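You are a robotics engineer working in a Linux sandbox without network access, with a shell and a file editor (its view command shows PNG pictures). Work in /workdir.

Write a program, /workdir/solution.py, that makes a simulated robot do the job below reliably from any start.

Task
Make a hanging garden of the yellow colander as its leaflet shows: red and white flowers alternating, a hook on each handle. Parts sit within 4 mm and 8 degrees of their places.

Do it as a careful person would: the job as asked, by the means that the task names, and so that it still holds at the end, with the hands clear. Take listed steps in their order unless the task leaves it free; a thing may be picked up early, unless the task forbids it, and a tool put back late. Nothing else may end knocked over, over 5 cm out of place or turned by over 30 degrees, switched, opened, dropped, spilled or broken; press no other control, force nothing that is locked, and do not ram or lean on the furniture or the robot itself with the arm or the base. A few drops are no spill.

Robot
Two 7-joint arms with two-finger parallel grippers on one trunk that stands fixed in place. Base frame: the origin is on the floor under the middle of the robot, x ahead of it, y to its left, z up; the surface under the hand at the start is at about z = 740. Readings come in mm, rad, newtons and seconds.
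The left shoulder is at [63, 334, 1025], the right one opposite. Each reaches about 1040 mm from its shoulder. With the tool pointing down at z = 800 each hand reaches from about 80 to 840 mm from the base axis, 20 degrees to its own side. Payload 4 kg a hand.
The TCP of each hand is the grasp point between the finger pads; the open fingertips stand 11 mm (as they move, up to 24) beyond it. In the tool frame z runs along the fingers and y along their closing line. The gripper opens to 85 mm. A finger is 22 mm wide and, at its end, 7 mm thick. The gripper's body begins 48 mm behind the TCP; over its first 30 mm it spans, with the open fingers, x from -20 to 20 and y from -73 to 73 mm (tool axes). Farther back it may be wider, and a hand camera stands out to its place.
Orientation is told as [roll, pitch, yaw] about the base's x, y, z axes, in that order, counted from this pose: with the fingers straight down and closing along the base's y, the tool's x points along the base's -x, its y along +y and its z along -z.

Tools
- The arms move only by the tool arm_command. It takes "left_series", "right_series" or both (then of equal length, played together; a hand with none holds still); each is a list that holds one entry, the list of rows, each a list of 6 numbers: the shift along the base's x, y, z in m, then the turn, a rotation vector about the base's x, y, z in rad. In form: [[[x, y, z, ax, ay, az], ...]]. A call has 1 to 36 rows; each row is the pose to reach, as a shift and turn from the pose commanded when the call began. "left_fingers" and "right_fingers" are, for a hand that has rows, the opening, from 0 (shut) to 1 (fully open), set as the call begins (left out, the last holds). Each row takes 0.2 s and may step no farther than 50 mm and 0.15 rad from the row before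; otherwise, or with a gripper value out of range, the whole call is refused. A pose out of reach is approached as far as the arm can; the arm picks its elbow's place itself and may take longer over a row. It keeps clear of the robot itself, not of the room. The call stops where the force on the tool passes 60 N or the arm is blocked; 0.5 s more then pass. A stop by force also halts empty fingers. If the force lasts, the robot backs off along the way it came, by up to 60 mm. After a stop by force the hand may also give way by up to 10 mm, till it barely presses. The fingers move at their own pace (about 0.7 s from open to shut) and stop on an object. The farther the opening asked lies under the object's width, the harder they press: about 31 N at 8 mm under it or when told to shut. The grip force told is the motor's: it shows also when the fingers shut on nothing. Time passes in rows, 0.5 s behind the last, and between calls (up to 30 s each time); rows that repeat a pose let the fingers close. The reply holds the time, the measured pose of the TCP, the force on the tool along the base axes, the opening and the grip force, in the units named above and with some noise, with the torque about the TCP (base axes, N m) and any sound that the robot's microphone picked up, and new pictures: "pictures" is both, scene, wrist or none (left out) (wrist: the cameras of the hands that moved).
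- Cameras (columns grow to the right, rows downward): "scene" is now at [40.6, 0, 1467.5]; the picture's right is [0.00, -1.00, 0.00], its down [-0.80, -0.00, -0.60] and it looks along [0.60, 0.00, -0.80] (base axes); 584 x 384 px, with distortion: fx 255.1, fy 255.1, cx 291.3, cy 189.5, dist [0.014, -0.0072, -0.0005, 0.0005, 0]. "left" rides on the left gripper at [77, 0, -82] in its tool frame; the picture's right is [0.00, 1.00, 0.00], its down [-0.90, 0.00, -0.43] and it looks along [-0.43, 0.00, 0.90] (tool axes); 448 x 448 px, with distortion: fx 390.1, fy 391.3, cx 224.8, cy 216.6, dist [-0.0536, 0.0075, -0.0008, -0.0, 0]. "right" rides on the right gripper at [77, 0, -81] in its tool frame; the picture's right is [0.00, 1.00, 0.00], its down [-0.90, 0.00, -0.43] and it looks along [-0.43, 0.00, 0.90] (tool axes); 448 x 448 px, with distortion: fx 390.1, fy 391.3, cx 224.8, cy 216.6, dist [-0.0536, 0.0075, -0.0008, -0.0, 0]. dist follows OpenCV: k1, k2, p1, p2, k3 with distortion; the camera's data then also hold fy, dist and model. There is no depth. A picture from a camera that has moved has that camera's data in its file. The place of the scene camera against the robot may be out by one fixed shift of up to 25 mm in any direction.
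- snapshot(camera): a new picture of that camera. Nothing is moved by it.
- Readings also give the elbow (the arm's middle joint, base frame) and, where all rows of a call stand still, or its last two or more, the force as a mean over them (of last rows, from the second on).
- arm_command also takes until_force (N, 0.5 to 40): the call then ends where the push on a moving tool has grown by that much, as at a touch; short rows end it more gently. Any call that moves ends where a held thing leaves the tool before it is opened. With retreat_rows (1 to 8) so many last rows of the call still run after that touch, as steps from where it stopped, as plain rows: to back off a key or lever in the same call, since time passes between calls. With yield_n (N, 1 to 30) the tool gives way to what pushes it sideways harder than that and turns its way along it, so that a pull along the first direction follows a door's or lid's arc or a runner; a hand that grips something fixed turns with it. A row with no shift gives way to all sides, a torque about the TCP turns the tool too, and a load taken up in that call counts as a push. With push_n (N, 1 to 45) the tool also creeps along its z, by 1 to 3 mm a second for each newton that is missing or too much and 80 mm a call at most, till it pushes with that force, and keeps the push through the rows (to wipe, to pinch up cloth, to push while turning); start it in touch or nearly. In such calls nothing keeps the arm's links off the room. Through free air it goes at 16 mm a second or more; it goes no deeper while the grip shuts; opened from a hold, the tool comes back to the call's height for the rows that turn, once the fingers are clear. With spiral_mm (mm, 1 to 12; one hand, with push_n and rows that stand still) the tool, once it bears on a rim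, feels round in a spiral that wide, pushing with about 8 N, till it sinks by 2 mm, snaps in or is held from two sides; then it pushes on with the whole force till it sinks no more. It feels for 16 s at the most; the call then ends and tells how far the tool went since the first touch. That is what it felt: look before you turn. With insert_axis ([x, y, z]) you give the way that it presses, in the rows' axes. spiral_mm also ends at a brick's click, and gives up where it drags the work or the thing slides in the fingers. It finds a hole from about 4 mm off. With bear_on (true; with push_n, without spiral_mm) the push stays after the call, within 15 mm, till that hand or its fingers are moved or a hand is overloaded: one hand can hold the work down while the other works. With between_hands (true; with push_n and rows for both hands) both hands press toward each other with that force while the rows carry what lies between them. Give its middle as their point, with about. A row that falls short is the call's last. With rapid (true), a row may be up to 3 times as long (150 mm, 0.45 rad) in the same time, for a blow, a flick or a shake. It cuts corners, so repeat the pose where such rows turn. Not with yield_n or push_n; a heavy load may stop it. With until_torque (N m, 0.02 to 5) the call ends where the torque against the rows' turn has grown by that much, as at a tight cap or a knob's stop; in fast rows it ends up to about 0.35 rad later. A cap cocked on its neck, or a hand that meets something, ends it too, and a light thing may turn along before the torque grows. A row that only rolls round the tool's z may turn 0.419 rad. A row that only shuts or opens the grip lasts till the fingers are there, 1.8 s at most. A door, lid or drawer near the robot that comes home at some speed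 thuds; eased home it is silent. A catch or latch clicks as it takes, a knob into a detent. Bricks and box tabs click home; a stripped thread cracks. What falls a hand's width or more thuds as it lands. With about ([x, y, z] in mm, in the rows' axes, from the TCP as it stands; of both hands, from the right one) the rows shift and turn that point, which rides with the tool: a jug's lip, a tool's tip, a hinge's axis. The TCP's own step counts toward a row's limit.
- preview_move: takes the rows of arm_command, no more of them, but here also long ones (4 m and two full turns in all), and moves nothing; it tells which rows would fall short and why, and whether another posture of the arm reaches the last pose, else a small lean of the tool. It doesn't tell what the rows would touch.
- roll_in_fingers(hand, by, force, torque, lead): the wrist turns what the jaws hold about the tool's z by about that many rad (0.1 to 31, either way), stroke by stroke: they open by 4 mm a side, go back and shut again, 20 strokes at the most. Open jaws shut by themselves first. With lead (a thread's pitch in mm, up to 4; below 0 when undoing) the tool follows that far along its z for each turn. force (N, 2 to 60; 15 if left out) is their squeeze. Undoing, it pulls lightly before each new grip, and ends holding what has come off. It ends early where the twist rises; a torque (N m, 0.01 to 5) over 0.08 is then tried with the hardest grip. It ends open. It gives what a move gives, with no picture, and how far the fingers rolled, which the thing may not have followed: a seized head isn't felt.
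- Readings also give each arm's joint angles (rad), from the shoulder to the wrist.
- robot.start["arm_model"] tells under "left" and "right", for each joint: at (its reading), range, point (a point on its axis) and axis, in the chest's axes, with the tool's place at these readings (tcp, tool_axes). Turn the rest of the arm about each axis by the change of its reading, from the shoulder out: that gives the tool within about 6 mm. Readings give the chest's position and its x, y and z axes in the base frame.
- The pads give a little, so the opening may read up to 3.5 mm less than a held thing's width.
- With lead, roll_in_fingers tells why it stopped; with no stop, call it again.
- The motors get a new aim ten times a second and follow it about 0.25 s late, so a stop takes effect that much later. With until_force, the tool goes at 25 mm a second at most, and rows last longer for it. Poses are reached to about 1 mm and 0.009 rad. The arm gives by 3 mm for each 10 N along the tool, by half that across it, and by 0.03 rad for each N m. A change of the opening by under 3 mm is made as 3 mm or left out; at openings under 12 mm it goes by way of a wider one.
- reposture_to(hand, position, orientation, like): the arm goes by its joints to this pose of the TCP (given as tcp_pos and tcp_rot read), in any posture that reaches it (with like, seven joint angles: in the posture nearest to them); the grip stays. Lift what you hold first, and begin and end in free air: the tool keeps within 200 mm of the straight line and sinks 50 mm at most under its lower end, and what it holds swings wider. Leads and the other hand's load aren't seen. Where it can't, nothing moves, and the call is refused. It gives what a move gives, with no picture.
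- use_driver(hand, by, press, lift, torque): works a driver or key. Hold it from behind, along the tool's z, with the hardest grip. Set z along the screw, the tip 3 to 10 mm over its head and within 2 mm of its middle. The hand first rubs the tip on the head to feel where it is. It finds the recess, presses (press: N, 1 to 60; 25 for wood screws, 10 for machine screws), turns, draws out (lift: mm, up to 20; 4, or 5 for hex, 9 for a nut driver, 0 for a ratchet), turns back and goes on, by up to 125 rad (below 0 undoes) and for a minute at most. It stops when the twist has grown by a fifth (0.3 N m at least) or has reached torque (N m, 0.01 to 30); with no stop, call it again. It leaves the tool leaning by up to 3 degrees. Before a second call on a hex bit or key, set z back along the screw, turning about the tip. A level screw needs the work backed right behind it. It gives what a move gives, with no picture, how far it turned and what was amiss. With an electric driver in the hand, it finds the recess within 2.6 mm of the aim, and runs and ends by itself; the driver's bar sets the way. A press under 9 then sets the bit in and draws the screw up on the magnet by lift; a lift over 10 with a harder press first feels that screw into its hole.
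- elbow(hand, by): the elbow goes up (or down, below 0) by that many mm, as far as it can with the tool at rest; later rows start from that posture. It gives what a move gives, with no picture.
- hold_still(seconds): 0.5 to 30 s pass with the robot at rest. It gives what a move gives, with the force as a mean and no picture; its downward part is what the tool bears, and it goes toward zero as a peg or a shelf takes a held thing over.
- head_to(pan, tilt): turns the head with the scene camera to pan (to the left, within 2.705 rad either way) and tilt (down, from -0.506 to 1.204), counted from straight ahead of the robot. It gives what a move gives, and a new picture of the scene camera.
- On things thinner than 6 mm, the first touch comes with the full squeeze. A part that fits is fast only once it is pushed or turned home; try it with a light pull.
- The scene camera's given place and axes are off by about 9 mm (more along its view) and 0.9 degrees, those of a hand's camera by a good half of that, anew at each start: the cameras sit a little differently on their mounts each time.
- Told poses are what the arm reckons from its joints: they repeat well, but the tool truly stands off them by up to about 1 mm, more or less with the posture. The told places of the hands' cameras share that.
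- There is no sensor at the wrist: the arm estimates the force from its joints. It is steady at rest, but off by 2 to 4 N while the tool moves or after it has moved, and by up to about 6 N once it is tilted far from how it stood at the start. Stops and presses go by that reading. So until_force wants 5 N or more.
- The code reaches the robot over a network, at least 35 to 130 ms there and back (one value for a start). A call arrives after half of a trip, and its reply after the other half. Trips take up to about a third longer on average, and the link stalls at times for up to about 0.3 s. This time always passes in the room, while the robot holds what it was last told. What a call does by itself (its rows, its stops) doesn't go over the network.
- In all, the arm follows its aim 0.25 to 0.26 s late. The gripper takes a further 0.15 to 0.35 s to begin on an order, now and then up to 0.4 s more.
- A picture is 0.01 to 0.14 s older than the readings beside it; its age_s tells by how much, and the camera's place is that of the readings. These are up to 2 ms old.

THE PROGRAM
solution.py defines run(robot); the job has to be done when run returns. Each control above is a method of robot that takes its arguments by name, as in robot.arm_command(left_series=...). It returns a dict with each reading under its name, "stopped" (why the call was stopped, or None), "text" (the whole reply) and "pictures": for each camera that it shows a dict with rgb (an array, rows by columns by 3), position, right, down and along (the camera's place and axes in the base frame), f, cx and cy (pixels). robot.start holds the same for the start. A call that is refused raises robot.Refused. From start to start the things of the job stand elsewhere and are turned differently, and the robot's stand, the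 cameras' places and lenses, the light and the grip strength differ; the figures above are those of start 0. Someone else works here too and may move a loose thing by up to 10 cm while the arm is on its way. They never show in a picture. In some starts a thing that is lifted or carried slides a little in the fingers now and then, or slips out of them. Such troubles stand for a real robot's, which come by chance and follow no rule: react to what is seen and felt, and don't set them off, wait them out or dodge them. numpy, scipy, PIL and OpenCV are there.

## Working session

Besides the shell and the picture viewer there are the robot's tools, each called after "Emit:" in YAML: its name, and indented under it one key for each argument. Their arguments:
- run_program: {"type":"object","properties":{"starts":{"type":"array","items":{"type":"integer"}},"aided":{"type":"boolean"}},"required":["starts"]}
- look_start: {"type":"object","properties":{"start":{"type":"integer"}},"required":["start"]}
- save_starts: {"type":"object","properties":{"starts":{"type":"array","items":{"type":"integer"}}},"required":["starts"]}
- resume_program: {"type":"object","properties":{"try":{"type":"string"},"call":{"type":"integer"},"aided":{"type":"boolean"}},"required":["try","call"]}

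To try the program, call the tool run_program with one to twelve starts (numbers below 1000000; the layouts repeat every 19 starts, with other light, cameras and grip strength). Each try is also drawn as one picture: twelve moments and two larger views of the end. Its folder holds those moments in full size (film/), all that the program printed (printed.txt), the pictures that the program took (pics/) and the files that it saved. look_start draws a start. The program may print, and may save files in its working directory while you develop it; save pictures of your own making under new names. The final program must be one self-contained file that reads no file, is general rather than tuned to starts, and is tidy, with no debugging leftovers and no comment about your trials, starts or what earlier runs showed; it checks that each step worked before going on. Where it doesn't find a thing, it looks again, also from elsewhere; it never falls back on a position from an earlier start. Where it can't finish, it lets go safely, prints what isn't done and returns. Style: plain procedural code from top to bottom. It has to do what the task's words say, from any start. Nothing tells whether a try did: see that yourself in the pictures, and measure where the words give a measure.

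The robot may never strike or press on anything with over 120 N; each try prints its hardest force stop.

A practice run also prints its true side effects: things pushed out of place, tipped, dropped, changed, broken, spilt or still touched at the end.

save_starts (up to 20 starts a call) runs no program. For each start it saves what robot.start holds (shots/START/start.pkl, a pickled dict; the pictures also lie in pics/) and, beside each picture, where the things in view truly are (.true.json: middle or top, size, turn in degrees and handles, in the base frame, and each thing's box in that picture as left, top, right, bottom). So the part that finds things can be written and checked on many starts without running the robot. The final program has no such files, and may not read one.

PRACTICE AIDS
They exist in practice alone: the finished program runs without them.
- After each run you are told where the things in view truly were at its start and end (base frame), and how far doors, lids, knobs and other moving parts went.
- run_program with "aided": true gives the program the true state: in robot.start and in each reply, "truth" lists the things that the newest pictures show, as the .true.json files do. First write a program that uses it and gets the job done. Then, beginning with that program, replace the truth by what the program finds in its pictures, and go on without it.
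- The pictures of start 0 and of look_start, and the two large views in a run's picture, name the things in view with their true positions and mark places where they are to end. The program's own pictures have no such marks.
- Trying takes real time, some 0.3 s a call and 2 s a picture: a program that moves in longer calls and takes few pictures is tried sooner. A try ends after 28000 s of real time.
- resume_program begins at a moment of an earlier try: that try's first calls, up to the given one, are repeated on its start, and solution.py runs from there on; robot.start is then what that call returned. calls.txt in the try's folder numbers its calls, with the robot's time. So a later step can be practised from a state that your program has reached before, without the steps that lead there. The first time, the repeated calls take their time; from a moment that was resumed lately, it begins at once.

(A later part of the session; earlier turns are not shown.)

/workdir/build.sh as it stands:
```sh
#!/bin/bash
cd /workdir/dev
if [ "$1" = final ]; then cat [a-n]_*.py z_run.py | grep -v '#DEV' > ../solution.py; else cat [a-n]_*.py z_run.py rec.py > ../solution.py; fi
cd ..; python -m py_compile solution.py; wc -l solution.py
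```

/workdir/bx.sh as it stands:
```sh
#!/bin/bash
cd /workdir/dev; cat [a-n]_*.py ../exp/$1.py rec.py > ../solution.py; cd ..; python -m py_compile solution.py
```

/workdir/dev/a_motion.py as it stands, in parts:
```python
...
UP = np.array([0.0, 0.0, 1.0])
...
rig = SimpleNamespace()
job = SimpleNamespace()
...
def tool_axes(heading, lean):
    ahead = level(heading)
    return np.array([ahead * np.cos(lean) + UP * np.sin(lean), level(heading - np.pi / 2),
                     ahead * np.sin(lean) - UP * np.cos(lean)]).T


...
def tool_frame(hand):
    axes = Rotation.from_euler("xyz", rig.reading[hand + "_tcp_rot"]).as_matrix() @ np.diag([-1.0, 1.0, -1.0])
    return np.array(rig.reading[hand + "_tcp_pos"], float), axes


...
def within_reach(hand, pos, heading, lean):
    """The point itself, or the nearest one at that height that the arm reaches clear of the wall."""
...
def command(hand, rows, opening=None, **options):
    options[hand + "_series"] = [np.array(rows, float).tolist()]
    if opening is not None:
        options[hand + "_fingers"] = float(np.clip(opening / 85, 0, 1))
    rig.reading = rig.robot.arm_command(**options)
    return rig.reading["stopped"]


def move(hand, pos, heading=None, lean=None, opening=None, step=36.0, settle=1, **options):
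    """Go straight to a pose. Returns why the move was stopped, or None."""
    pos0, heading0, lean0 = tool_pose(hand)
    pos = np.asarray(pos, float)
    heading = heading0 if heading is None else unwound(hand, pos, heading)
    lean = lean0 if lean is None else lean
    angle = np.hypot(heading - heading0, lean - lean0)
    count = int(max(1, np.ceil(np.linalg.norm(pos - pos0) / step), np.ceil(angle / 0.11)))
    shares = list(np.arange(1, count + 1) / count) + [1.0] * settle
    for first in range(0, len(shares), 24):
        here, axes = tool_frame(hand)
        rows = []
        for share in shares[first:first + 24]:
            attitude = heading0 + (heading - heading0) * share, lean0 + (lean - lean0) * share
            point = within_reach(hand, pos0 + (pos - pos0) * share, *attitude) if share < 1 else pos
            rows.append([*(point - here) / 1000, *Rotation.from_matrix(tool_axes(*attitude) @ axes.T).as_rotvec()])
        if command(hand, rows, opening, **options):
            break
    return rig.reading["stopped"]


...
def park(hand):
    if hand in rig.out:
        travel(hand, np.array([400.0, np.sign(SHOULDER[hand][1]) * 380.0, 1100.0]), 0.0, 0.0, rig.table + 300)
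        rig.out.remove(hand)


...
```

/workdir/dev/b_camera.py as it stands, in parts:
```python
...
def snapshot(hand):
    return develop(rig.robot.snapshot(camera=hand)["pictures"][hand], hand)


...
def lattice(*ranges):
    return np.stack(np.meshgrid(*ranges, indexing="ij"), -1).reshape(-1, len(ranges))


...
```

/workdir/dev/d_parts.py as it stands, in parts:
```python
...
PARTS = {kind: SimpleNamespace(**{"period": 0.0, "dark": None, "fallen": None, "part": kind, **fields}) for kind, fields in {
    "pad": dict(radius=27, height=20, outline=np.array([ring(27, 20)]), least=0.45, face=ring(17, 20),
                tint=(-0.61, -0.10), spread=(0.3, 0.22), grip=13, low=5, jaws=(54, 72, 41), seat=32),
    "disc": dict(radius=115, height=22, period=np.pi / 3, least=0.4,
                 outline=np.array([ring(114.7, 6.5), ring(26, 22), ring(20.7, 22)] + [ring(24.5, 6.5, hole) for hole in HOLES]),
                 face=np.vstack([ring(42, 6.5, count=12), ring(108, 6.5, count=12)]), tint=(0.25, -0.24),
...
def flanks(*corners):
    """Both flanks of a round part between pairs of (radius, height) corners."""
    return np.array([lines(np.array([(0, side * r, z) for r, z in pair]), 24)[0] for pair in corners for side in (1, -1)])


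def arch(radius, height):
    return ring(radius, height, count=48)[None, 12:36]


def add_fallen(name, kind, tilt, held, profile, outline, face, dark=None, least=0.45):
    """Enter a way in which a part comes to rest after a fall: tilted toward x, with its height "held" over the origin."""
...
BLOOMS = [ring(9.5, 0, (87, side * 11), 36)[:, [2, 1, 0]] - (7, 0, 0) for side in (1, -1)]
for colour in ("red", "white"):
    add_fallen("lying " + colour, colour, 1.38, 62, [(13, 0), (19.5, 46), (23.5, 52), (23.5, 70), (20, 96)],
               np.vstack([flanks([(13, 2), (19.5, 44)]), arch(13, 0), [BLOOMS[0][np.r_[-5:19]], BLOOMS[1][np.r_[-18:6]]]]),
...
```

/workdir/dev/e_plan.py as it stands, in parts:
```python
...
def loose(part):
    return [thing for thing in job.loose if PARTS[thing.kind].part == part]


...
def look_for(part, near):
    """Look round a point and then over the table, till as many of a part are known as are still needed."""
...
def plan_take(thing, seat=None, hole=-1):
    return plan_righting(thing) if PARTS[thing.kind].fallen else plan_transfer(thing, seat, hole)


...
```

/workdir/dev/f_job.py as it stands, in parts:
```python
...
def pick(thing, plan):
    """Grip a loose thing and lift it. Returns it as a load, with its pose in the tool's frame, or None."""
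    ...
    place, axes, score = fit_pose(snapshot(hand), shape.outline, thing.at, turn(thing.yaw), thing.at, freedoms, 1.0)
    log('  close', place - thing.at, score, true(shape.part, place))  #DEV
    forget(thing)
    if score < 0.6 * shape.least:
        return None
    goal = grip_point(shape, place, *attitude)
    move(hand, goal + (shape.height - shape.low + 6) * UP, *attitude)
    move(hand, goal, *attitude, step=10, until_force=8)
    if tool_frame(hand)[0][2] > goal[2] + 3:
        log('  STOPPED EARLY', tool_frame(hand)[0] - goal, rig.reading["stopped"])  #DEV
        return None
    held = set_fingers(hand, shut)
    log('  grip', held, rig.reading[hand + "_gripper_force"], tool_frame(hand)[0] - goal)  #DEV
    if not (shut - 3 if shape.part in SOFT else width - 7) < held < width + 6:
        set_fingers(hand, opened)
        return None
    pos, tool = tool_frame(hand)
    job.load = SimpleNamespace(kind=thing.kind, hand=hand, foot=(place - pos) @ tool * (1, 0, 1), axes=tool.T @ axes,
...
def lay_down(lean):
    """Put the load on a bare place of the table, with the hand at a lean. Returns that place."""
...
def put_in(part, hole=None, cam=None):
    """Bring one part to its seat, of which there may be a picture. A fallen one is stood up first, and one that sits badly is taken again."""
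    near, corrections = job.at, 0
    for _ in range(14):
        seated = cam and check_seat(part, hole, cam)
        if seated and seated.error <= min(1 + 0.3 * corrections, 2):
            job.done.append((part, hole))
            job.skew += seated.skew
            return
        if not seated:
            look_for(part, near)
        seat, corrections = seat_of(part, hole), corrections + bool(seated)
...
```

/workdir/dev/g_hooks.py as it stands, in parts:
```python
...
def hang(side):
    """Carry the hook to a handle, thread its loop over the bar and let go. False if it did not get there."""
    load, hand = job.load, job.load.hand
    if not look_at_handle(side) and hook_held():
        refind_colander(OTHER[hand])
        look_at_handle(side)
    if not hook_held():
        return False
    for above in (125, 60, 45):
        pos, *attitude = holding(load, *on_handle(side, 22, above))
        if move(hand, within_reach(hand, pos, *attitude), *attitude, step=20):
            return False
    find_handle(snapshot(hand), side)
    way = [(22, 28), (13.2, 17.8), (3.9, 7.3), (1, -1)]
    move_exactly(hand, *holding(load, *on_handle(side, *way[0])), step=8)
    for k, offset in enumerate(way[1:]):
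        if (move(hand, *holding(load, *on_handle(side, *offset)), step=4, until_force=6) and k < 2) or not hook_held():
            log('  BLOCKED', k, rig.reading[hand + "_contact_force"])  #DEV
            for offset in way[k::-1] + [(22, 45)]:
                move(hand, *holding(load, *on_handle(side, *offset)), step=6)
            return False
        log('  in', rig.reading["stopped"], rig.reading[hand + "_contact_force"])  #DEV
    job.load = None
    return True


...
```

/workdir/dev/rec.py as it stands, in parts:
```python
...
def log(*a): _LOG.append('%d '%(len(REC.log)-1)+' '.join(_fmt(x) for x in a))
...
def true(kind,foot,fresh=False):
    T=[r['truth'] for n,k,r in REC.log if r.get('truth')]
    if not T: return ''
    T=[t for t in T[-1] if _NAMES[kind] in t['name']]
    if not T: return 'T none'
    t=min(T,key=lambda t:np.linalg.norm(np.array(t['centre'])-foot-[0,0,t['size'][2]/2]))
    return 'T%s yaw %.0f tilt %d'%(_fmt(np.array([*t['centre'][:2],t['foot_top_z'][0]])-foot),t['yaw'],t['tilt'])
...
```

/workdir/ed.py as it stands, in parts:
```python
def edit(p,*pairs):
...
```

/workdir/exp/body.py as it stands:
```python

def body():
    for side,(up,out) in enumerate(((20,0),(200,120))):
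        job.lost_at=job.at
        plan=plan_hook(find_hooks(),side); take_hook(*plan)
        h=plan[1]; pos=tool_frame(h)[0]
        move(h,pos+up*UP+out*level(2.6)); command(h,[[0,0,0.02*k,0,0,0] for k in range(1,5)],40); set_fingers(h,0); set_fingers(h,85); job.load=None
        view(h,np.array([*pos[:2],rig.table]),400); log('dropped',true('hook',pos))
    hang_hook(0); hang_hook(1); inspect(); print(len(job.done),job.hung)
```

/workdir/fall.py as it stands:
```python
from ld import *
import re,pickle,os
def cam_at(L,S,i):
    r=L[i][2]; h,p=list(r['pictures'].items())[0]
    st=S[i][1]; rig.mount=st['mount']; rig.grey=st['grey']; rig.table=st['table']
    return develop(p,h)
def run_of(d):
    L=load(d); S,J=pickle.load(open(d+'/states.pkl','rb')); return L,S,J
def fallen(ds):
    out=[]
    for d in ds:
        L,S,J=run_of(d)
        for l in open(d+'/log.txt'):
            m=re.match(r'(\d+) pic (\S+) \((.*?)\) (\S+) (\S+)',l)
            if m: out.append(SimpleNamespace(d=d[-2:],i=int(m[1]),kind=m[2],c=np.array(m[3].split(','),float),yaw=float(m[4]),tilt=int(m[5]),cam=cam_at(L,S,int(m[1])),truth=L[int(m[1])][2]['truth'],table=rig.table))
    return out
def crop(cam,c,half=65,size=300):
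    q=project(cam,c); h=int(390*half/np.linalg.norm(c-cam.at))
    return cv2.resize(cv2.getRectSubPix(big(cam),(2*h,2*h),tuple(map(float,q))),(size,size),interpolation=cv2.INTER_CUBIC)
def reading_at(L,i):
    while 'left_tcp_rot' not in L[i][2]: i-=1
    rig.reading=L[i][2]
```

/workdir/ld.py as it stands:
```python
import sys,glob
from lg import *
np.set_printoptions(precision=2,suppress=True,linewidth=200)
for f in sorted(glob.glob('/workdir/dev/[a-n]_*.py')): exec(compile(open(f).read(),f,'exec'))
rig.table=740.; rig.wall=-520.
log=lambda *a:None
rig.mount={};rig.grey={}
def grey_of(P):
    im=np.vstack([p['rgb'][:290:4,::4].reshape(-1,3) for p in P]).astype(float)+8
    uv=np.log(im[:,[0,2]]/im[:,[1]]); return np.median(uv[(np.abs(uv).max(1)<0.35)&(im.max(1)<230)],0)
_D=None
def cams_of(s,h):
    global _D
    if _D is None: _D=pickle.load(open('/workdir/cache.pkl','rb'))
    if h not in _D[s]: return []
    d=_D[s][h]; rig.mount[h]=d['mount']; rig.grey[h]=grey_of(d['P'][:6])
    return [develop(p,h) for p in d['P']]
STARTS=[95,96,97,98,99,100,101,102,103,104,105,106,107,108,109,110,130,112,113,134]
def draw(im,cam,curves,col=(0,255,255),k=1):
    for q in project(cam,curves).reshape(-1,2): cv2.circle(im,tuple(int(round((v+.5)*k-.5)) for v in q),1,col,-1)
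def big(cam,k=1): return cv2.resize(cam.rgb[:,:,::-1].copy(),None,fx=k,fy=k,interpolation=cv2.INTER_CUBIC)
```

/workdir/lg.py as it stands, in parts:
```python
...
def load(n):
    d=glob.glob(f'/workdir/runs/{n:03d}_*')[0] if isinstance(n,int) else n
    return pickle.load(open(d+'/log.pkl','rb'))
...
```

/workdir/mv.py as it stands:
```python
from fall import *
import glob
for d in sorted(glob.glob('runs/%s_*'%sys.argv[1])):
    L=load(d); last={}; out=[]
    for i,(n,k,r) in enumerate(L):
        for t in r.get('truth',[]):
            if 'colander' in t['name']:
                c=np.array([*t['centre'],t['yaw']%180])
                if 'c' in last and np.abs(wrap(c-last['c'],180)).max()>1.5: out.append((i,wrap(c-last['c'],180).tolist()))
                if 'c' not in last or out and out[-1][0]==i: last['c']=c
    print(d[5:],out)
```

```bash
cd /workdir; sed -n '549,553p' runs/030_start11/calls.txt | cut -c1-140; cat > mkres2.py <<'E'
# builds exp/e7.py: resume from snapshots given as run:call ; body in exp/body.py
import sys,glob,pickle,base64,zlib
from fall import *
ST={}
for a in sys.argv[1:]:
    d,i=a.split(':'); i=int(i); L,S,J=run_of('runs/'+d)
    j,r=S[i]; j=dict(j,leaflet=J['leaflet'].astype(np.float32),clutter=J['clutter'])
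    reading_at(L,i); ST[rig.reading['time_s']]=(j,r)
b=base64.b64encode(zlib.compress(pickle.dumps(ST))).decode()
open('exp/e7.py','w').write('''
def run(robot):
    import pickle,base64,zlib
    ST=pickle.loads(zlib.decompress(base64.b64decode("%s")))
    rig.reading=robot.hold_still(seconds=0.5)
    J,R=ST[min(ST,key=lambda t:abs(t-rig.reading["time_s"]))]
    vars(job).update(J); vars(rig).update(R)
    rig.robot=robot
    body()
    park("left"); park("right")
'''%b+open('exp/body.py').read())
print(sorted(ST))
E
for r in 014_start0 015_start1 016_start6 018_start8 020_start13; do echo $r; grep -A6 -E "^[0-9]+ (lying )?(red|white)" runs/$r/log.txt | grep -E "grip" | cut -c1-40 | tr '\n' ';'; echo; done; grep -A12 "lying" runs/020_start13/log.txt | cut -c1-150 | head -30
```

```text
549 870.2 s reposture_to
550 872.5 s reposture_to
551 872.6 s snapshot
552 875.5 s arm_command
553 876.2 s arm_command
014_start0
298   grip 39.30 5.90 [0.4 -0.4 1.2];323   grip 39.90 4.20 [-0.1 0.3 0.6];345   grip 40.30 4.50 [0.5 0.4 0.4];368   grip 39.90 5.00 [0.2 -0.0 0.5];392   grip 40.30 4.00 [0.0 0.1 1.3];414   grip 40.30 4.20 [0.8 0.3 1.6];
015_start1
337   grip 40.00 4.70 [0.4 0.6 1.6];361   grip 40.00 5.20 [0.2 -0.1 1.2];384   grip 40.30 4.30 [1.1 -0.2 1.1];407   grip 40.00 4.50 [-0.4 0.2 0.8];431   grip 39.60 4.70 [-0.1 0.0 1.5];455   grip 40.30 4.70 [0.4 0.0 1.2];
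016_start6

018_start8

020_start13
346   grip 44.50 1.10 [0.0 -0.1 0.7];377   grip 44.50 0.90 [0.5 -0.2 -0.2];399   grip 42.90 1.70 [0.1 0.7 -1.2];424   grip 44.10 1.30 [-0.2 0.0 0.7];454   grip 44.50 1.10 [-0.2 -0.1 0.2];483   grip 42.90 1.80 [0.2 -0.1 0.9];513   grip 44.50 2.00 [0.6 0.0 0.8];539   grip 44.50 1.10 [0.5 -0.1 0.3];559   grip 44.80 1.20 [0.3 0.1 -0.5];
386   looked (right, 416.83, -454.25, -0.34, 0.44) ((white, [920.3 -483.4], 0.68), (white, [784.0 -515.1], 0.75), (lying white, [590.9 -309.7], 0.46))
386 lying white 5 [590.9 -309.7] right [343.0 0.0] 0.05 1.43 24.10 18.22 589.50
392   seen ([-3.0 0.6 0.0], 0.40)
394   close [-2.1 -1.4 0.0] 0.30 T[-11.8 3.4 -18.2] yaw -126 tilt 79
397 STOP arm_command stopped in row 5 (right hand): the held thing left the tool; the commanded pose is now the measured one
399   grip 42.90 1.70 [0.1 0.7 -1.2]
401   lay down [540.0 -260.0 802.3] 0.70 1.43
404   colour 10665 11589 T[-19.0 -16.1 -56.2] yaw -125 tilt 0
407   laid [-0.1 0.1 -0.2] None
413   looked (right, 540.00, -260.00, 0.14, 0.44) ((white, [920.3 -483.4], 0.68), (white, [784.0 -515.1], 0.75), (white, [548.0 -254.2], 0.80))
413 white 5 [548.0 -254.2] right [10.0 120.0] 0.30 0.30 25.96 48.28 646.70
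418   seen ([-1.3 -0.2 0.0], 0.68)
420   close [-0.1 0.0 0.0] 0.64 T[0.3 -0.6 0.8] yaw -125 tilt 0
424   grip 44.10 1.30 [-0.2 0.0 0.7]
```

```bash
cd /workdir; ls runs/015_start1; grep -il -E "crush|spoil|bruis|dent" runs/*/*.txt runs/*/*.json 2>/dev/null | head; for r in runs/01[4-9]_*; do echo $r $(grep -A6 -E "^[0-9]+ (red|white)" $r/log.txt | grep -E "grip" | awk '{print $3"/"$4}' | head -8 | tr '\n' ' ') $(grep -c LOST $r/log.txt); done
```

```text
calls.txt
film
film.png
log.pkl
log.txt
pics
printed.txt
solution.py
states.pkl
runs/014_start0 39.30/5.90 39.90/4.20 40.30/4.50 39.90/5.00 40.30/4.00 40.30/4.20 0
runs/014_start2 40.00/3.20 40.00/3.60 40.00/5.30 40.50/4.40 40.00/4.20 40.50/4.10 0
runs/015_start1 40.00/4.70 40.00/5.20 40.30/4.30 40.00/4.50 39.60/4.70 40.30/4.70 0
runs/015_start10 0
runs/015_start11 40.00/6.30 40.00/4.60 40.70/5.20 40.00/5.80 40.70/5.50 40.00/5.50 0
runs/015_start12 42.00/12.10 38.80/2.70 40.10/5.20 40.10/5.50 40.10/5.70 42.40/10.60 38.80/3.80 39.50/4.50 0
runs/015_start13 0
runs/015_start3 39.60/5.10 39.60/4.30 39.60/4.90 40.00/4.30 40.00/4.60 40.00/4.90 0
runs/015_start4 39.20/6.00 40.00/4.80 40.00/0.90 40.00/0.90 39.60/5.30 0
runs/015_start5 39.90/5.40 39.50/5.10 39.90/6.50 39.50/6.10 39.90/5.60 39.90/6.20 0
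runs/015_start6 40.50/6.10 39.10/2.20 39.40/6.60 38.80/5.60 39.10/2.90 40.10/4.70 40.10/1.40 0
runs/015_start7 39.20/1.70 38.90/2.70 39.50/5.90 39.20/2.20 37.20/24.00 39.20/1.00 0
runs/015_start8 0
runs/015_start9 40.10/5.40 44.90/17.90 40.10/5.10 40.10/4.90 39.40/6.20 40.10/5.90 40.10/4.80 0
runs/016_start6 0
runs/016_start7 0
runs/017_start4 0
runs/017_start6 0
runs/017_start7 0
runs/018_start14 0
runs/018_start17 0
runs/018_start6 0
runs/018_start8 0
runs/019_start16 0
```

```bash
cd /workdir; cat > exp/body.py <<'E'

def body():
    job.failures=[]
    for held,shut,wid in ((54,42,46),(44,40,44),(35,37,39)):
        add_fallen("lying white", "white", 1.38, held, [(13, 0), (19.5, 46), (23.5, 52), (23.5, 70), (20, 96)],
               np.vstack([flanks([(13, 2), (19.5, 44)]), arch(13, 0), [BLOOMS[0][np.r_[-5:19]], BLOOMS[1][np.r_[-18:6]]]]),
               lattice([-8], [-14, -11, -8, 8, 11, 14], [84, 87, 90]), lattice([-12], [-9, 0, 9], [55, 65]), 0.3)
        PARTS["lying white"].jaws=(wid,64,shut)
        job.loose=[t for t in job.loose if t.kind=='block']
        look_for("white",np.array([450,-134,740.]))
        thing=loose("white")[0]; plan=plan_take(thing); log('TRY',held,shut,thing.kind,plan)
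        if pick(thing,plan):
            h=plan.hand; pos=tool_frame(h)[0]
            move(h,pos+60*UP); snapshot(h); log('lifted',true('white',pos))
            move(h,pos+120*UP,lean=plan.put_lean); snapshot(h); log('turned',true('white',pos),rig.reading[h+'_opening'],rig.reading[h+'_gripper_force'])
            lay_down(plan.lean)
E
python mkres2.py 030_start11:551; ./bx.sh e7
```

```text
[872.5]
```

Emit:
resume_program:
  try: "030_start11"
  call: 551
  aided: true

```text
start 11: the program ran to its end; ended at 953 s after 49 calls; force stops 0; side effects: cp plant5 is still touched; picture: runs/031_start11/film.png
truly, at the start (base frame, mm): yellow colander middle [473.0, 114.0, 805.0], turned 175.0 degrees; blue cup stopper middle [759.0, 601.0, 756.0], turned 86.0 degrees; cork pot disc middle [479.0, 402.0, 751.0], turned -12.0 degrees; clay watering cup middle [761.0, 430.0, 780.0], turned -130.0 degrees; round drain pad middle [689.0, 318.0, 750.0], turned 138.0 degrees; white flower plug middle [837.0, -352.0, 788.0], turned 145.0 degrees; red flower plug middle [480.0, -493.0, 788.0], turned -23.0 degrees; little clay pot middle [428.0, -321.0, 767.0], turned 98.0 degrees; white flower plug middle [723.0, -293.0, 788.0], turned 68.0 degrees; little clay pot middle [544.0, -97.0, 767.0], turned -66.0 degrees; red flower plug middle [588.0, -449.0, 788.0], turned -2.0 degrees; little clay pot middle [375.0, -73.0, 767.0], turned -28.0 degrees; large steel hook middle [696.0, -123.0, 770.0], turned -82.0 degrees; little clay pot middle [566.0, -354.0, 767.0], turned 106.0 degrees; red flower plug middle [533.0, -255.0, 788.0], turned -66.0 degrees; little clay pot middle [811.0, -246.0, 767.0], turned -128.0 degrees
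truly, at the end (base frame, mm): yellow colander middle [473.0, 114.0, 805.0], turned 175.0 degrees; blue cup stopper middle [759.0, 601.0, 756.0], turned 86.0 degrees; cork pot disc middle [474.0, 115.0, 875.0], turned -64.0 degrees; clay watering cup middle [473.0, 114.0, 864.0], turned -171.0 degrees; round drain pad middle [474.0, 113.0, 782.0], turned 111.0 degrees; white flower plug middle [445.0, -140.0, 871.0], turned 82.0 degrees; red flower plug middle [538.0, 69.0, 882.0], turned 127.0 degrees; little clay pot middle [411.0, 158.0, 857.0], turned -102.0 degrees; white flower plug middle [544.0, 147.0, 882.0], turned 48.0 degrees; little clay pot middle [543.0, 147.0, 857.0], turned -16.0 degrees; red flower plug middle [588.0, -449.0, 788.0], turned -2.0 degrees; little clay pot middle [480.0, 191.0, 857.0], turned -38.0 degrees; little clay pot middle [404.0, 80.0, 857.0], turned 175.0 degrees; red flower plug middle [479.0, 190.0, 882.0], turned 55.0 degrees; little clay pot middle [468.0, 37.0, 857.0], turned -62.0 degrees; little clay pot middle [538.0, 70.0, 857.0], turned 145.0 degrees
ing[h+'_opening'],rig.reading[h+'_gripper_force'])
    ~~~~^^^^^^^^^^^^^^^^^^^^^^^^^^^^^^^^^
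  File "solution.py", line 137, in move
    if command(hand, rows, opening, **options):
       ~~~~~~~^^^^^^^^^^^^^^^^^^^^^^^^^^^^^^^^
  File "solution.py", line 117, in command
    rig.reading = rig.robot.arm_command(**options)
                  ~~~~~~~~~~~~~~~~~~~~~^^^^^^^^^^^
  File "solution.py", line 1629, in g
    r=f(**k); s.log.append((n,k,r))
           ~~~~~~~~~~~~^^
Refused: row 13 steps farther than a row can; nothing moved
```

```bash
cd /workdir; cut -c1-200 runs/031*/log.txt
```

```text
3   looked (right, 450.00, -134.00, 0.47, 0.44) ((lying white, [462.2 -145.9], 0.52))
3 TRY 54 42 lying white ((merit, 16.54), (take_merit, 22.42), (hand, right), (heading, 2.22), (lean, -0.25), (put_lean, 1.13))
8   seen ([-0.5 -0.7 0.0], 0.39)
10   close [0.6 0.0 0.0] 0.41 T[1.7 -5.4 -15.8] yaw -175 tilt 79
13 STOP arm_command stopped in row 5 (right hand): the held thing left the tool; the commanded pose is now the measured one
14   grip 42.90 1.70 [-0.8 -0.1 -0.6]
18 lifted T[4.6 -5.2 15.7] yaw -178 tilt 79
20 turned T[-3.4 3.8 63.7] yaw 143 tilt 1 42.90 1.20
20   lay down [450.0 -134.0 768.4] 0.52 -0.25
24   held 6087 5944 T[-4.2 -3.1 -16.0] yaw 86 tilt 79
27   laid [0.4 1.0 -0.3] None
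33   looked (right, 450.00, -134.00, 0.47, 0.44) ((lying white, [443.0 -140.4], 0.53))
33 TRY 44 40 lying white ((merit, 20.07), (take_merit, 25.95), (hand, right), (heading, 0.49), (lean, -0.35), (put_lean, 1.03))
38   seen ([-1.1 -0.3 0.0], 0.38)
40   close [-0.3 -0.4 0.0] 0.45 T[2.3 3.2 -15.8] yaw 85 tilt 79
44   grip 41.10 2.40 [0.4 -0.5 0.2]
48 lifted T[0.7 0.9 17.8] yaw 82 tilt 79
```

```bash
cd /workdir; python - <<'E'
from ed import edit
edit('dev/a_motion.py',
('''    angle = np.hypot(heading - heading0, lean - lean0)
''','''    return rig.reading["stopped"]


def move_exactly''','''    count = int(max(1, np.ceil(np.linalg.norm(pos - pos0) / step), np.ceil(np.hypot(heading - heading0, lean - lean0) / 0.11)))
    while True:
        way = np.linspace([*pos0, heading0, lean0], [*pos, heading, lean], count + 1)
        detour = np.array([within_reach(hand, pose[:3], *pose[3:]) - pose[:3] for pose in way])
        way[:, :3] += detour - np.linspace(detour[0], detour[-1], count + 1)
        if np.linalg.norm(np.diff(way[:, :3], axis=0), axis=1).max() < 44 or count > 200:
            break
        count += 2
    way = np.vstack([way[1:]] + [way[-1]] * settle)
    for first in range(0, len(way), 24):
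        here, axes = tool_frame(hand)
        if command(hand, [[*(pose[:3] - here) / 1000, *Rotation.from_matrix(tool_axes(*pose[3:]) @ axes.T).as_rotvec()]
                          for pose in way[first:first + 24]], opening, **options):
            break
'''))
E
sed -n '/^def move(/,/^def set_fingers/p' dev/a_motion.py; cat ed.py
```

```text
def move(hand, pos, heading=None, lean=None, opening=None, step=36.0, settle=1, **options):
    """Go straight to a pose. Returns why the move was stopped, or None."""
    pos0, heading0, lean0 = tool_pose(hand)
    pos = np.asarray(pos, float)
    heading = heading0 if heading is None else unwound(hand, pos, heading)
    lean = lean0 if lean is None else lean
    count = int(max(1, np.ceil(np.linalg.norm(pos - pos0) / step), np.ceil(np.hypot(heading - heading0, lean - lean0) / 0.11)))
    while True:
        way = np.linspace([*pos0, heading0, lean0], [*pos, heading, lean], count + 1)
        detour = np.array([within_reach(hand, pose[:3], *pose[3:]) - pose[:3] for pose in way])
        way[:, :3] += detour - np.linspace(detour[0], detour[-1], count + 1)
        if np.linalg.norm(np.diff(way[:, :3], axis=0), axis=1).max() < 44 or count > 200:
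            break
        count += 2
    way = np.vstack([way[1:]] + [way[-1]] * settle)
    for first in range(0, len(way), 24):
        here, axes = tool_frame(hand)
        if command(hand, [[*(pose[:3] - here) / 1000, *Rotation.from_matrix(tool_axes(*pose[3:]) @ axes.T).as_rotvec()]
                          for pose in way[first:first + 24]], opening, **options):
            break
    return rig.reading["stopped"]


def move_exactly(hand, pos, heading, lean, **options):
    stopped = move(hand, pos, heading, lean, **options)
    for _ in range(2):
        if not stopped and np.linalg.norm(tool_frame(hand)[0] - pos) > 0.7:
            stopped = move(hand, pos, heading, lean)
    return stopped


def set_fingers(hand, opening):
def edit(p,*pairs):
    p='/workdir/'+p; s=open(p).read()
    for pr in pairs:
        if len(pr)==2:
            a,b=pr; assert s.count(a)>=1,(p,a); s=s.replace(a,b)
        else:
            a,z,b=pr; i=s.index(a); j=s.index(z,i) if z else len(s); s=s[:i]+b+s[j:]
    open(p,'w').write(s)
```

```bash
cd /workdir; sed -i 's/((54,42,46),(44,40,44),(35,37,39))/((48,41,45),(48,41,45),(44,40,44),(48,41,45),(48,41,45))/; s/move(h,pos+120\*UP,lean=plan.put_lean)/move(h,within_reach(h,pos+120*UP,plan.heading,plan.put_lean),lean=plan.put_lean)/' exp/body.py; cat >> exp/body.py <<'E'
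    put_in("white",1)
E
python mkres2.py 030_start11:551; ./bx.sh e7
```

```text
[872.5]
```

Emit:
resume_program:
  try: "030_start11"
  call: 551
  aided: true

```text
start 11: the program ran to its end; ended at 1252 s after 217 calls; force stops 0; side effects: none; picture: runs/032_start11/film.png
truly, at the start (base frame, mm): yellow colander middle [473.0, 114.0, 805.0], turned 175.0 degrees; blue cup stopper middle [759.0, 601.0, 756.0], turned 86.0 degrees; cork pot disc middle [479.0, 402.0, 751.0], turned -12.0 degrees; clay watering cup middle [761.0, 430.0, 780.0], turned -130.0 degrees; round drain pad middle [689.0, 318.0, 750.0], turned 138.0 degrees; white flower plug middle [837.0, -352.0, 788.0], turned 145.0 degrees; red flower plug middle [480.0, -493.0, 788.0], turned -23.0 degrees; little clay pot middle [428.0, -321.0, 767.0], turned 98.0 degrees; white flower plug middle [723.0, -293.0, 788.0], turned 68.0 degrees; little clay pot middle [544.0, -97.0, 767.0], turned -66.0 degrees; red flower plug middle [588.0, -449.0, 788.0], turned -2.0 degrees; little clay pot middle [375.0, -73.0, 767.0], turned -28.0 degrees; large steel hook middle [696.0, -123.0, 770.0], turned -82.0 degrees; little clay pot middle [566.0, -354.0, 767.0], turned 106.0 degrees; red flower plug middle [533.0, -255.0, 788.0], turned -66.0 degrees; little clay pot middle [811.0, -246.0, 767.0], turned -128.0 degrees
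truly, at the end (base frame, mm): yellow colander middle [473.0, 114.0, 805.0], turned 175.0 degrees; blue cup stopper middle [759.0, 601.0, 756.0], turned 86.0 degrees; cork pot disc middle [474.0, 115.0, 875.0], turned -64.0 degrees; clay watering cup middle [473.0, 114.0, 864.0], turned -171.0 degrees; white flower plug middle [469.0, 37.0, 882.0], turned 95.0 degrees; red flower plug middle [538.0, 69.0, 882.0], turned 127.0 degrees; little clay pot middle [411.0, 158.0, 857.0], turned -102.0 degrees; white flower plug middle [544.0, 147.0, 882.0], turned 48.0 degrees; little clay pot middle [543.0, 147.0, 857.0], turned -16.0 degrees; red flower plug middle [588.0, -449.0, 788.0], turned -2.0 degrees; little clay pot middle [480.0, 191.0, 857.0], turned -38.0 degrees; large steel hook middle [692.0, -134.0, 766.0], turned -76.0 degrees; little clay pot middle [404.0, 80.0, 857.0], turned 175.0 degrees; red flower plug middle [479.0, 190.0, 882.0], turned 55.0 degrees; little clay pot middle [468.0, 37.0, 857.0], turned -62.0 degrees; little clay pot middle [538.0, 70.0, 857.0], turned 145.0 degrees
```

```bash
cd /workdir; cut -c1-170 runs/032*/log.txt | grep -v -E "seen|close|looked|STOP|lay down"
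```

```text
3 TRY 48 41 lying white ((merit, 16.51), (take_merit, 22.39), (hand, right), (heading, 2.22), (lean, -0.35), (put_lean, 1.03))
14   grip 42.00 2.00 [-0.7 -0.2 0.4]
18 lifted T[2.3 -2.7 16.1] yaw -177 tilt 79
20 turned T[-2.7 4.3 68.1] yaw 143 tilt 2 42.00 1.80
24   held 4600 4359 T[-0.4 -1.1 -16.5] yaw 76 tilt 79
27   laid [0.0 0.4 -0.7] None
33 TRY 48 41 lying white ((merit, 20.05), (take_merit, 25.93), (hand, right), (heading, 0.36), (lean, -0.35), (put_lean, 1.03))
44   grip 41.60 2.20 [-0.3 -0.3 0.0]
48 lifted T[-1.3 0.5 18.3] yaw 75 tilt 79
50 turned T[105.7 50.5 68.3] yaw 36 tilt 1 41.60 2.00
54   held 4662 4855 T[-0.6 -0.2 -16.0] yaw 84 tilt 79
57   laid [-0.1 0.5 -0.4] None
63 TRY 44 40 lying white ((merit, 20.01), (take_merit, 25.89), (hand, right), (heading, 0.50), (lean, -0.35), (put_lean, 1.03))
74   grip 41.60 2.50 [0.7 0.1 0.3]
78 lifted T[-0.1 1.0 18.7] yaw 81 tilt 79
80 turned T[12.9 5.0 70.7] yaw 43 tilt 2 41.60 2.40
84   held 4730 4842 T[2.6 1.7 -16.0] yaw 82 tilt 79
87   laid [-0.2 1.1 -1.3] None
93 TRY 48 41 lying white ((merit, 19.96), (take_merit, 25.84), (hand, right), (heading, 0.52), (lean, -0.35), (put_lean, 1.03))
104   grip 42.00 1.90 [0.6 -0.4 -0.1]
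108 lifted T[-2.5 -0.6 18.1] yaw 84 tilt 79
110 turned T[4.5 2.4 67.1] yaw 45 tilt 2 42.00 1.90
114   held 4197 4410 T[-1.2 -0.8 -17.5] yaw 82 tilt 78
117   laid [0.1 0.9 -0.8] None
123 TRY 48 41 lying white ((merit, 19.99), (take_merit, 25.87), (hand, right), (heading, 0.50), (lean, -0.35), (put_lean, 1.03))
134   grip 42.00 2.70 [0.1 0.2 0.1]
138 lifted T[-3.0 -0.4 17.0] yaw 82 tilt 79
140 turned T[8.0 3.6 68.0] yaw 44 tilt 2 41.60 1.90
144   held 4595 4655 T[-0.1 0.3 -16.5] yaw 84 tilt 79
147   laid [0.2 -0.1 -0.2] None
157 lying white 1 [541.7 -111.5] right [22.0 0.0] -0.35 1.03 25.91 20.03 1157.10
171   grip 42.00 1.70 [0.6 0.4 -0.7]
175 REFUSED right ([540.0 -104.0 1004.8], 0.70, 1.03) (0.40, 0.34, -0.02, 1.64, -0.04, 0.82, 0.14) [0.2 0.3 0.0 2.3 0.9 -0.6 -0.5] it found no way there; nothing moved
177   held 4558 4581 T[-15.6 -14.8 -47.5] yaw 56 tilt 5
180   laid [0.3 -0.8 -0.7] None
186 white 1 [544.4 -104.1] right [30.0 70.0] 0.30 0.30 25.83 49.99 1212.90
198   grip 44.40 1.10 [-0.9 0.3 0.8]
203   held 4783 4693 T[0.3 -0.3 -0.1] yaw 95 tilt 1
203   garden [-0.8 0.6] 0.16 0.37
206   held 4738 4693 T[-0.1 0.8 0.7] yaw 95 tilt 0
206   garden [-0.6 0.4] 0.05 0.28
209   down [0.1 -0.1 -0.9] None (0.70, 0.30, 2.00)
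213   garden [-1.1 0.4] 0.00 0.29
213   seated [0.7 0.2 0.0] -0.00 0.66 0.11 T[0.4 0.8 0.2] yaw 95 tilt 0
```

```bash
cd /workdir; python - <<'E'
from ed import edit
edit('dev/d_parts.py',('colour, 1.38, 62, [','colour, 1.38, 48, ['),
('''lattice([-12], [-9, 0, 9], [55, 65]), 0.3)
''','''lattice([-12], [-9, 0, 9], [55, 65]), 0.3)
    PARTS["lying " + colour].jaws = (45, 64, 41)
'''))
edit('dev/f_job.py',('> goal[2] + 3:\n        log(\'  STOPPED','> goal[2] + (5 if shape.fallen else 3):\n        log(\'  STOPPED'))
E
python mv.py 030; awk '$1>=500' runs/030_start12/log.txt | cut -c1-170; python - <<E
from fall import *
L,S,J=run_of('runs/030_start12')
for i in range(556,580):
    n,k,r=L[i]
    c=[t for t in r.get('truth',[]) if 'colander' in t['name']]
    print(i,n,[ (h,r[h+'_tcp_pos'],r[h+'_contact_force'],r[h+'_opening']) for h in ('left','right') if h+'_series' in k or k.get('hand')==h],r.get('stopped'),[(t['centre'],t['yaw']) for t in c])
E
```

```text
030_start10 []
030_start11 []
030_start12 [(566, [0.0, -3.0, 0.0, 0.0]), (569, [0.0, -2.0, 0.0, 0.0])]
030_start2 []
030_start3 []
030_start4 []
030_start5 []
030_start9 []
502   held 908 False T[1.7 0.7 0.8] yaw -1 tilt 0
502   garden [-0.1 0.6] 0.28 0.22
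504   held 135 False T[1.0 0.6 0.5] yaw -1 tilt 0
504   garden [-1.6 1.2] -0.97 0.19
506   down [0.7 -0.6 -0.3] None (0.60, 1.30, 3.10)
510   garden [-0.2 0.5] 0.00 0.25
510   seated [0.8 -1.2 0.0] 0.00 0.69 0.36 T[1.9 -0.3 0.6] yaw -1 tilt 0
518   block right 1.30 [-0.4 -1.6 0.0] 0.56
518   slot [0.9 -2.4 29.9] -0.00 (0.50, 0.41) T[1.4 -0.3 -41.4] yaw -92 tilt 3
518   slot [0.6 0.7 30.0] -0.02 (0.69, 0.55) T[3.7 64.6 -41.4] yaw -92 tilt 3
518 hook 0 right -0.00 [-15.5 0.0 21.0] 799.10
524   close [-0.2 -0.1 0.0] 0.50
531   lift [0.5 0.3 0.1] None
533   hook grip 4.00
534   showing [491.0 -254.7 1103.0] (0.00, 0.20) ([480.0 -183.2 1069.1], -1.57, 1.45)
548   shown [-2.9 -0.0 1.8] [0.0 0.8 -0.0] (0.58, 0.39) T[1.8 -0.6 -0.3] yaw 2 tilt 12
557   handle [-1.3 -0.9 0.0] 0.50 T[1.2 1.6 0.6] yaw -90 tilt 0
561   handle [0.5 2.2 0.0] 0.17 T[0.7 -0.5 0.6] yaw -90 tilt 0
564   in None (-1.50, 0.50, 0.60)
565   in None (-0.10, 3.20, 0.80)
566   in None (-1.70, 2.40, 1.90)
572   handle [-0.3 -4.1 0.0] 0.54 T[1.5 1.8 0.6] yaw -90 tilt 0
572   hung [-0.0 1.6 0.0] 0.35 T[2.2 2.2 -1.1] yaw 90 tilt 3
579   block right 1.30 [-0.6 0.1 0.0] 0.62
579   slot [-19.6 3.3 21.3] -0.77 (0.13, 0.07) T[-212.7 506.5 33.6] yaw 90 tilt 3
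579   slot [-0.1 0.9 30.0] -0.04 (0.67, 0.53) T[-211.0 571.5 33.6] yaw 90 tilt 3
579 hook 1 right -0.10 [15.5 0.0 21.0] 912.60
585   close [0.1 -1.0 0.0] 0.50
592   lift [0.4 -0.1 -0.7] None
594   hook grip 4.00
595   showing [462.5 -259.8 1098.7] (0.00, 0.10) ([480.0 -188.3 1069.1], -1.57, 1.45)
609   shown [2.6 0.0 1.5] [0.0 -0.6 -0.0] (0.74, 0.48) T[61.5 359.2 -219.8] yaw 90 tilt 3
617   handle [1.0 0.8 0.0] 0.48 T[0.5 1.0 0.6] yaw -90 tilt 0
621   handle [0.1 0.9 0.0] 0.68 T[0.4 0.1 0.6] yaw -90 tilt 0
624   in None (-0.90, -0.70, 1.10)
625   in None (-0.40, -0.30, 1.90)
626   in None (-0.80, -0.90, 2.50)
632   handle [-0.2 -0.2 0.0] 0.65 T[0.6 0.3 0.6] yaw -90 tilt 0
632   hung [0.0 -1.2 0.0] 0.54 T[-0.0 274.9 -1.1] yaw 90 tilt 3
635   garden [1.0 -0.5] 0.28 0.44
635   seated [0.8 0.2 0.0] -0.00 0.79 0.12 T[1.5 0.4 0.6] yaw -174 tilt 0
635   seated [1.1 0.6 0.0] 0.00 0.73 0.18 T[1.6 1.4 0.6] yaw 27 tilt 0
635   seated [1.3 0.4 0.0] 0.00 0.79 0.20 T[2.0 0.5 0.6] yaw 27 tilt 0
635   seated [1.1 -1.1 0.0] 0.00 0.76 0.22 T[-114.7 67.6 0.6] yaw 36 tilt 0
635   seated [0.6 0.3 0.0] 0.00 0.80 0.09 T[1.6 0.7 0.6] yaw 36 tilt 0
635   seated [0.7 -0.8 0.0] 0.00 0.72 0.15 T[1.8 -0.3 0.6] yaw 85 tilt 0
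635   seated [1.4 -1.4 0.0] 0.00 0.68 0.48 T[2.1 -0.5 0.6] yaw 0 tilt 0
640   handle [1.2 0.1 0.0] 0.52 T[-1.0 0.4 0.6] yaw -90 tilt 0
640   hung [0.0 0.0 0.0] 0.57 T[-0.1 1.8 -1.1] yaw 90 tilt 3
644   handle [-3.1 0.8 0.0] 0.50 T[2.1 -0.4 0.6] yaw -90 tilt 0
644   hung [-0.0 -2.0 0.0] 0.55 T[1.1 274.2 -1.1] yaw 90 tilt 3
556 arm_command [('right', [534.9, 126.4, 1008.7], [-1.2, 0.4, 1.7], 4.0)] None [([544.0, -34.0, 805.0], -90.0)]
557 snapshot [] None [([544.0, -34.0, 805.0], -90.0)]
558 arm_command [('right', [533.8, 127.1, 1010.0], [0.1, -0.3, 0.9], 4.0)] None [([544.0, -34.0, 805.0], -90.0)]
559 arm_command [('right', [542.6, 135.6, 944.2], [-1.6, -0.2, 1.3], 4.0)] None [([544.0, -34.0, 805.0], -90.0)]
560 arm_command [('right', [541.1, 136.5, 929.5], [-0.4, 0.5, 0.6], 4.0)] None [([544.0, -34.0, 805.0], -90.0)]
561 snapshot [] None [([544.0, -34.0, 805.0], -90.0)]
562 arm_command [('right', [542.4, 135.6, 911.8], [-1.1, -0.5, 2.0], 4.0)] None [([544.0, -34.0, 805.0], -90.0)]
563 arm_command [('right', [542.5, 135.6, 912.0], [-1.2, -0.4, 1.8], 4.0)] None [([544.0, -34.0, 805.0], -90.0)]
564 arm_command [('right', [541.7, 127.6, 901.7], [-1.5, 0.5, 0.6], 4.0)] None [([544.0, -34.0, 805.0], -90.0)]
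565 arm_command [('right', [541.5, 118.6, 892.4], [-0.1, 3.2, 0.8], 4.0)] None [([544.0, -34.0, 805.0], -90.0)]
566 arm_command [('right', [542.6, 114.8, 884.3], [-1.7, 2.4, 1.9], 4.0)] None [([544.0, -36.0, 805.0], -90.0)]
567 arm_command [('right', [542.5, 114.2, 883.7], [-0.5, 1.9, 2.0], 18.1)] None [([544.0, -37.0, 805.0], -90.0)]
568 arm_command [('right', [542.5, 114.2, 883.6], [-0.6, 2.0, 1.7], 18.1)] None [([544.0, -37.0, 805.0], -90.0)]
569 arm_command [('right', [542.0, 114.4, 929.3], [-1.7, -0.4, 2.3], 18.1)] None [([544.0, -38.0, 805.0], -90.0)]
570 arm_command [('right', [542.1, 114.4, 929.4], [-1.8, -0.3, 2.3], 85.1)] None [([544.0, -38.0, 805.0], -90.0)]
571 arm_command [('right', [542.1, 114.4, 929.4], [-1.8, -0.3, 2.3], 85.1)] None [([544.0, -38.0, 805.0], -90.0)]
572 snapshot [] None [([544.0, -38.0, 805.0], -90.0)]
573 arm_command [('right', [542.0, 114.0, 1009.3], [0.2, -1.2, 0.9], 85.1)] None [([544.0, -38.0, 805.0], -90.0)]
574 reposture_to [('right', [591.2, -162.0, 1009.6], [-1.0, 0.0, 1.9], 85.1)] None [([544.0, -38.0, 805.0], -90.0)]
575 reposture_to [('right', [641.1, -436.6, 1009.7], [-0.5, 1.1, 0.7], 85.1)] None [([544.0, -38.0, 805.0], -90.0)]
576 reposture_to [('right', [641.6, -436.2, 1009.4], [-0.3, 1.9, 1.8], 85.1)] None [([544.0, -38.0, 805.0], -90.0)]
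577 reposture_to [('right', [641.5, -435.5, 1009.1], [-0.4, 1.7, -0.6], 85.1)] None [([544.0, -38.0, 805.0], -90.0)]
578 arm_command [('right', [640.7, -436.4, 828.9], [-0.3, 1.8, 0.3], 85.1)] None [([544.0, -38.0, 805.0], -90.0)]
579 snapshot [] None [([544.0, -38.0, 805.0], -90.0)]
```

```bash
cd /workdir; python - <<'E'
from ed import edit
edit('dev/g_hooks.py',('(3.9, 7.3), (1, -1)]','(3.9, 7.3), (np.clip(16.5 - abs(load.foot[0]), 0.5, 3), -1)]'))
edit('dev/f_job.py',('for _ in range(14):','for _ in range(18):'))
E
./build.sh
```

```text
1674 solution.py
```

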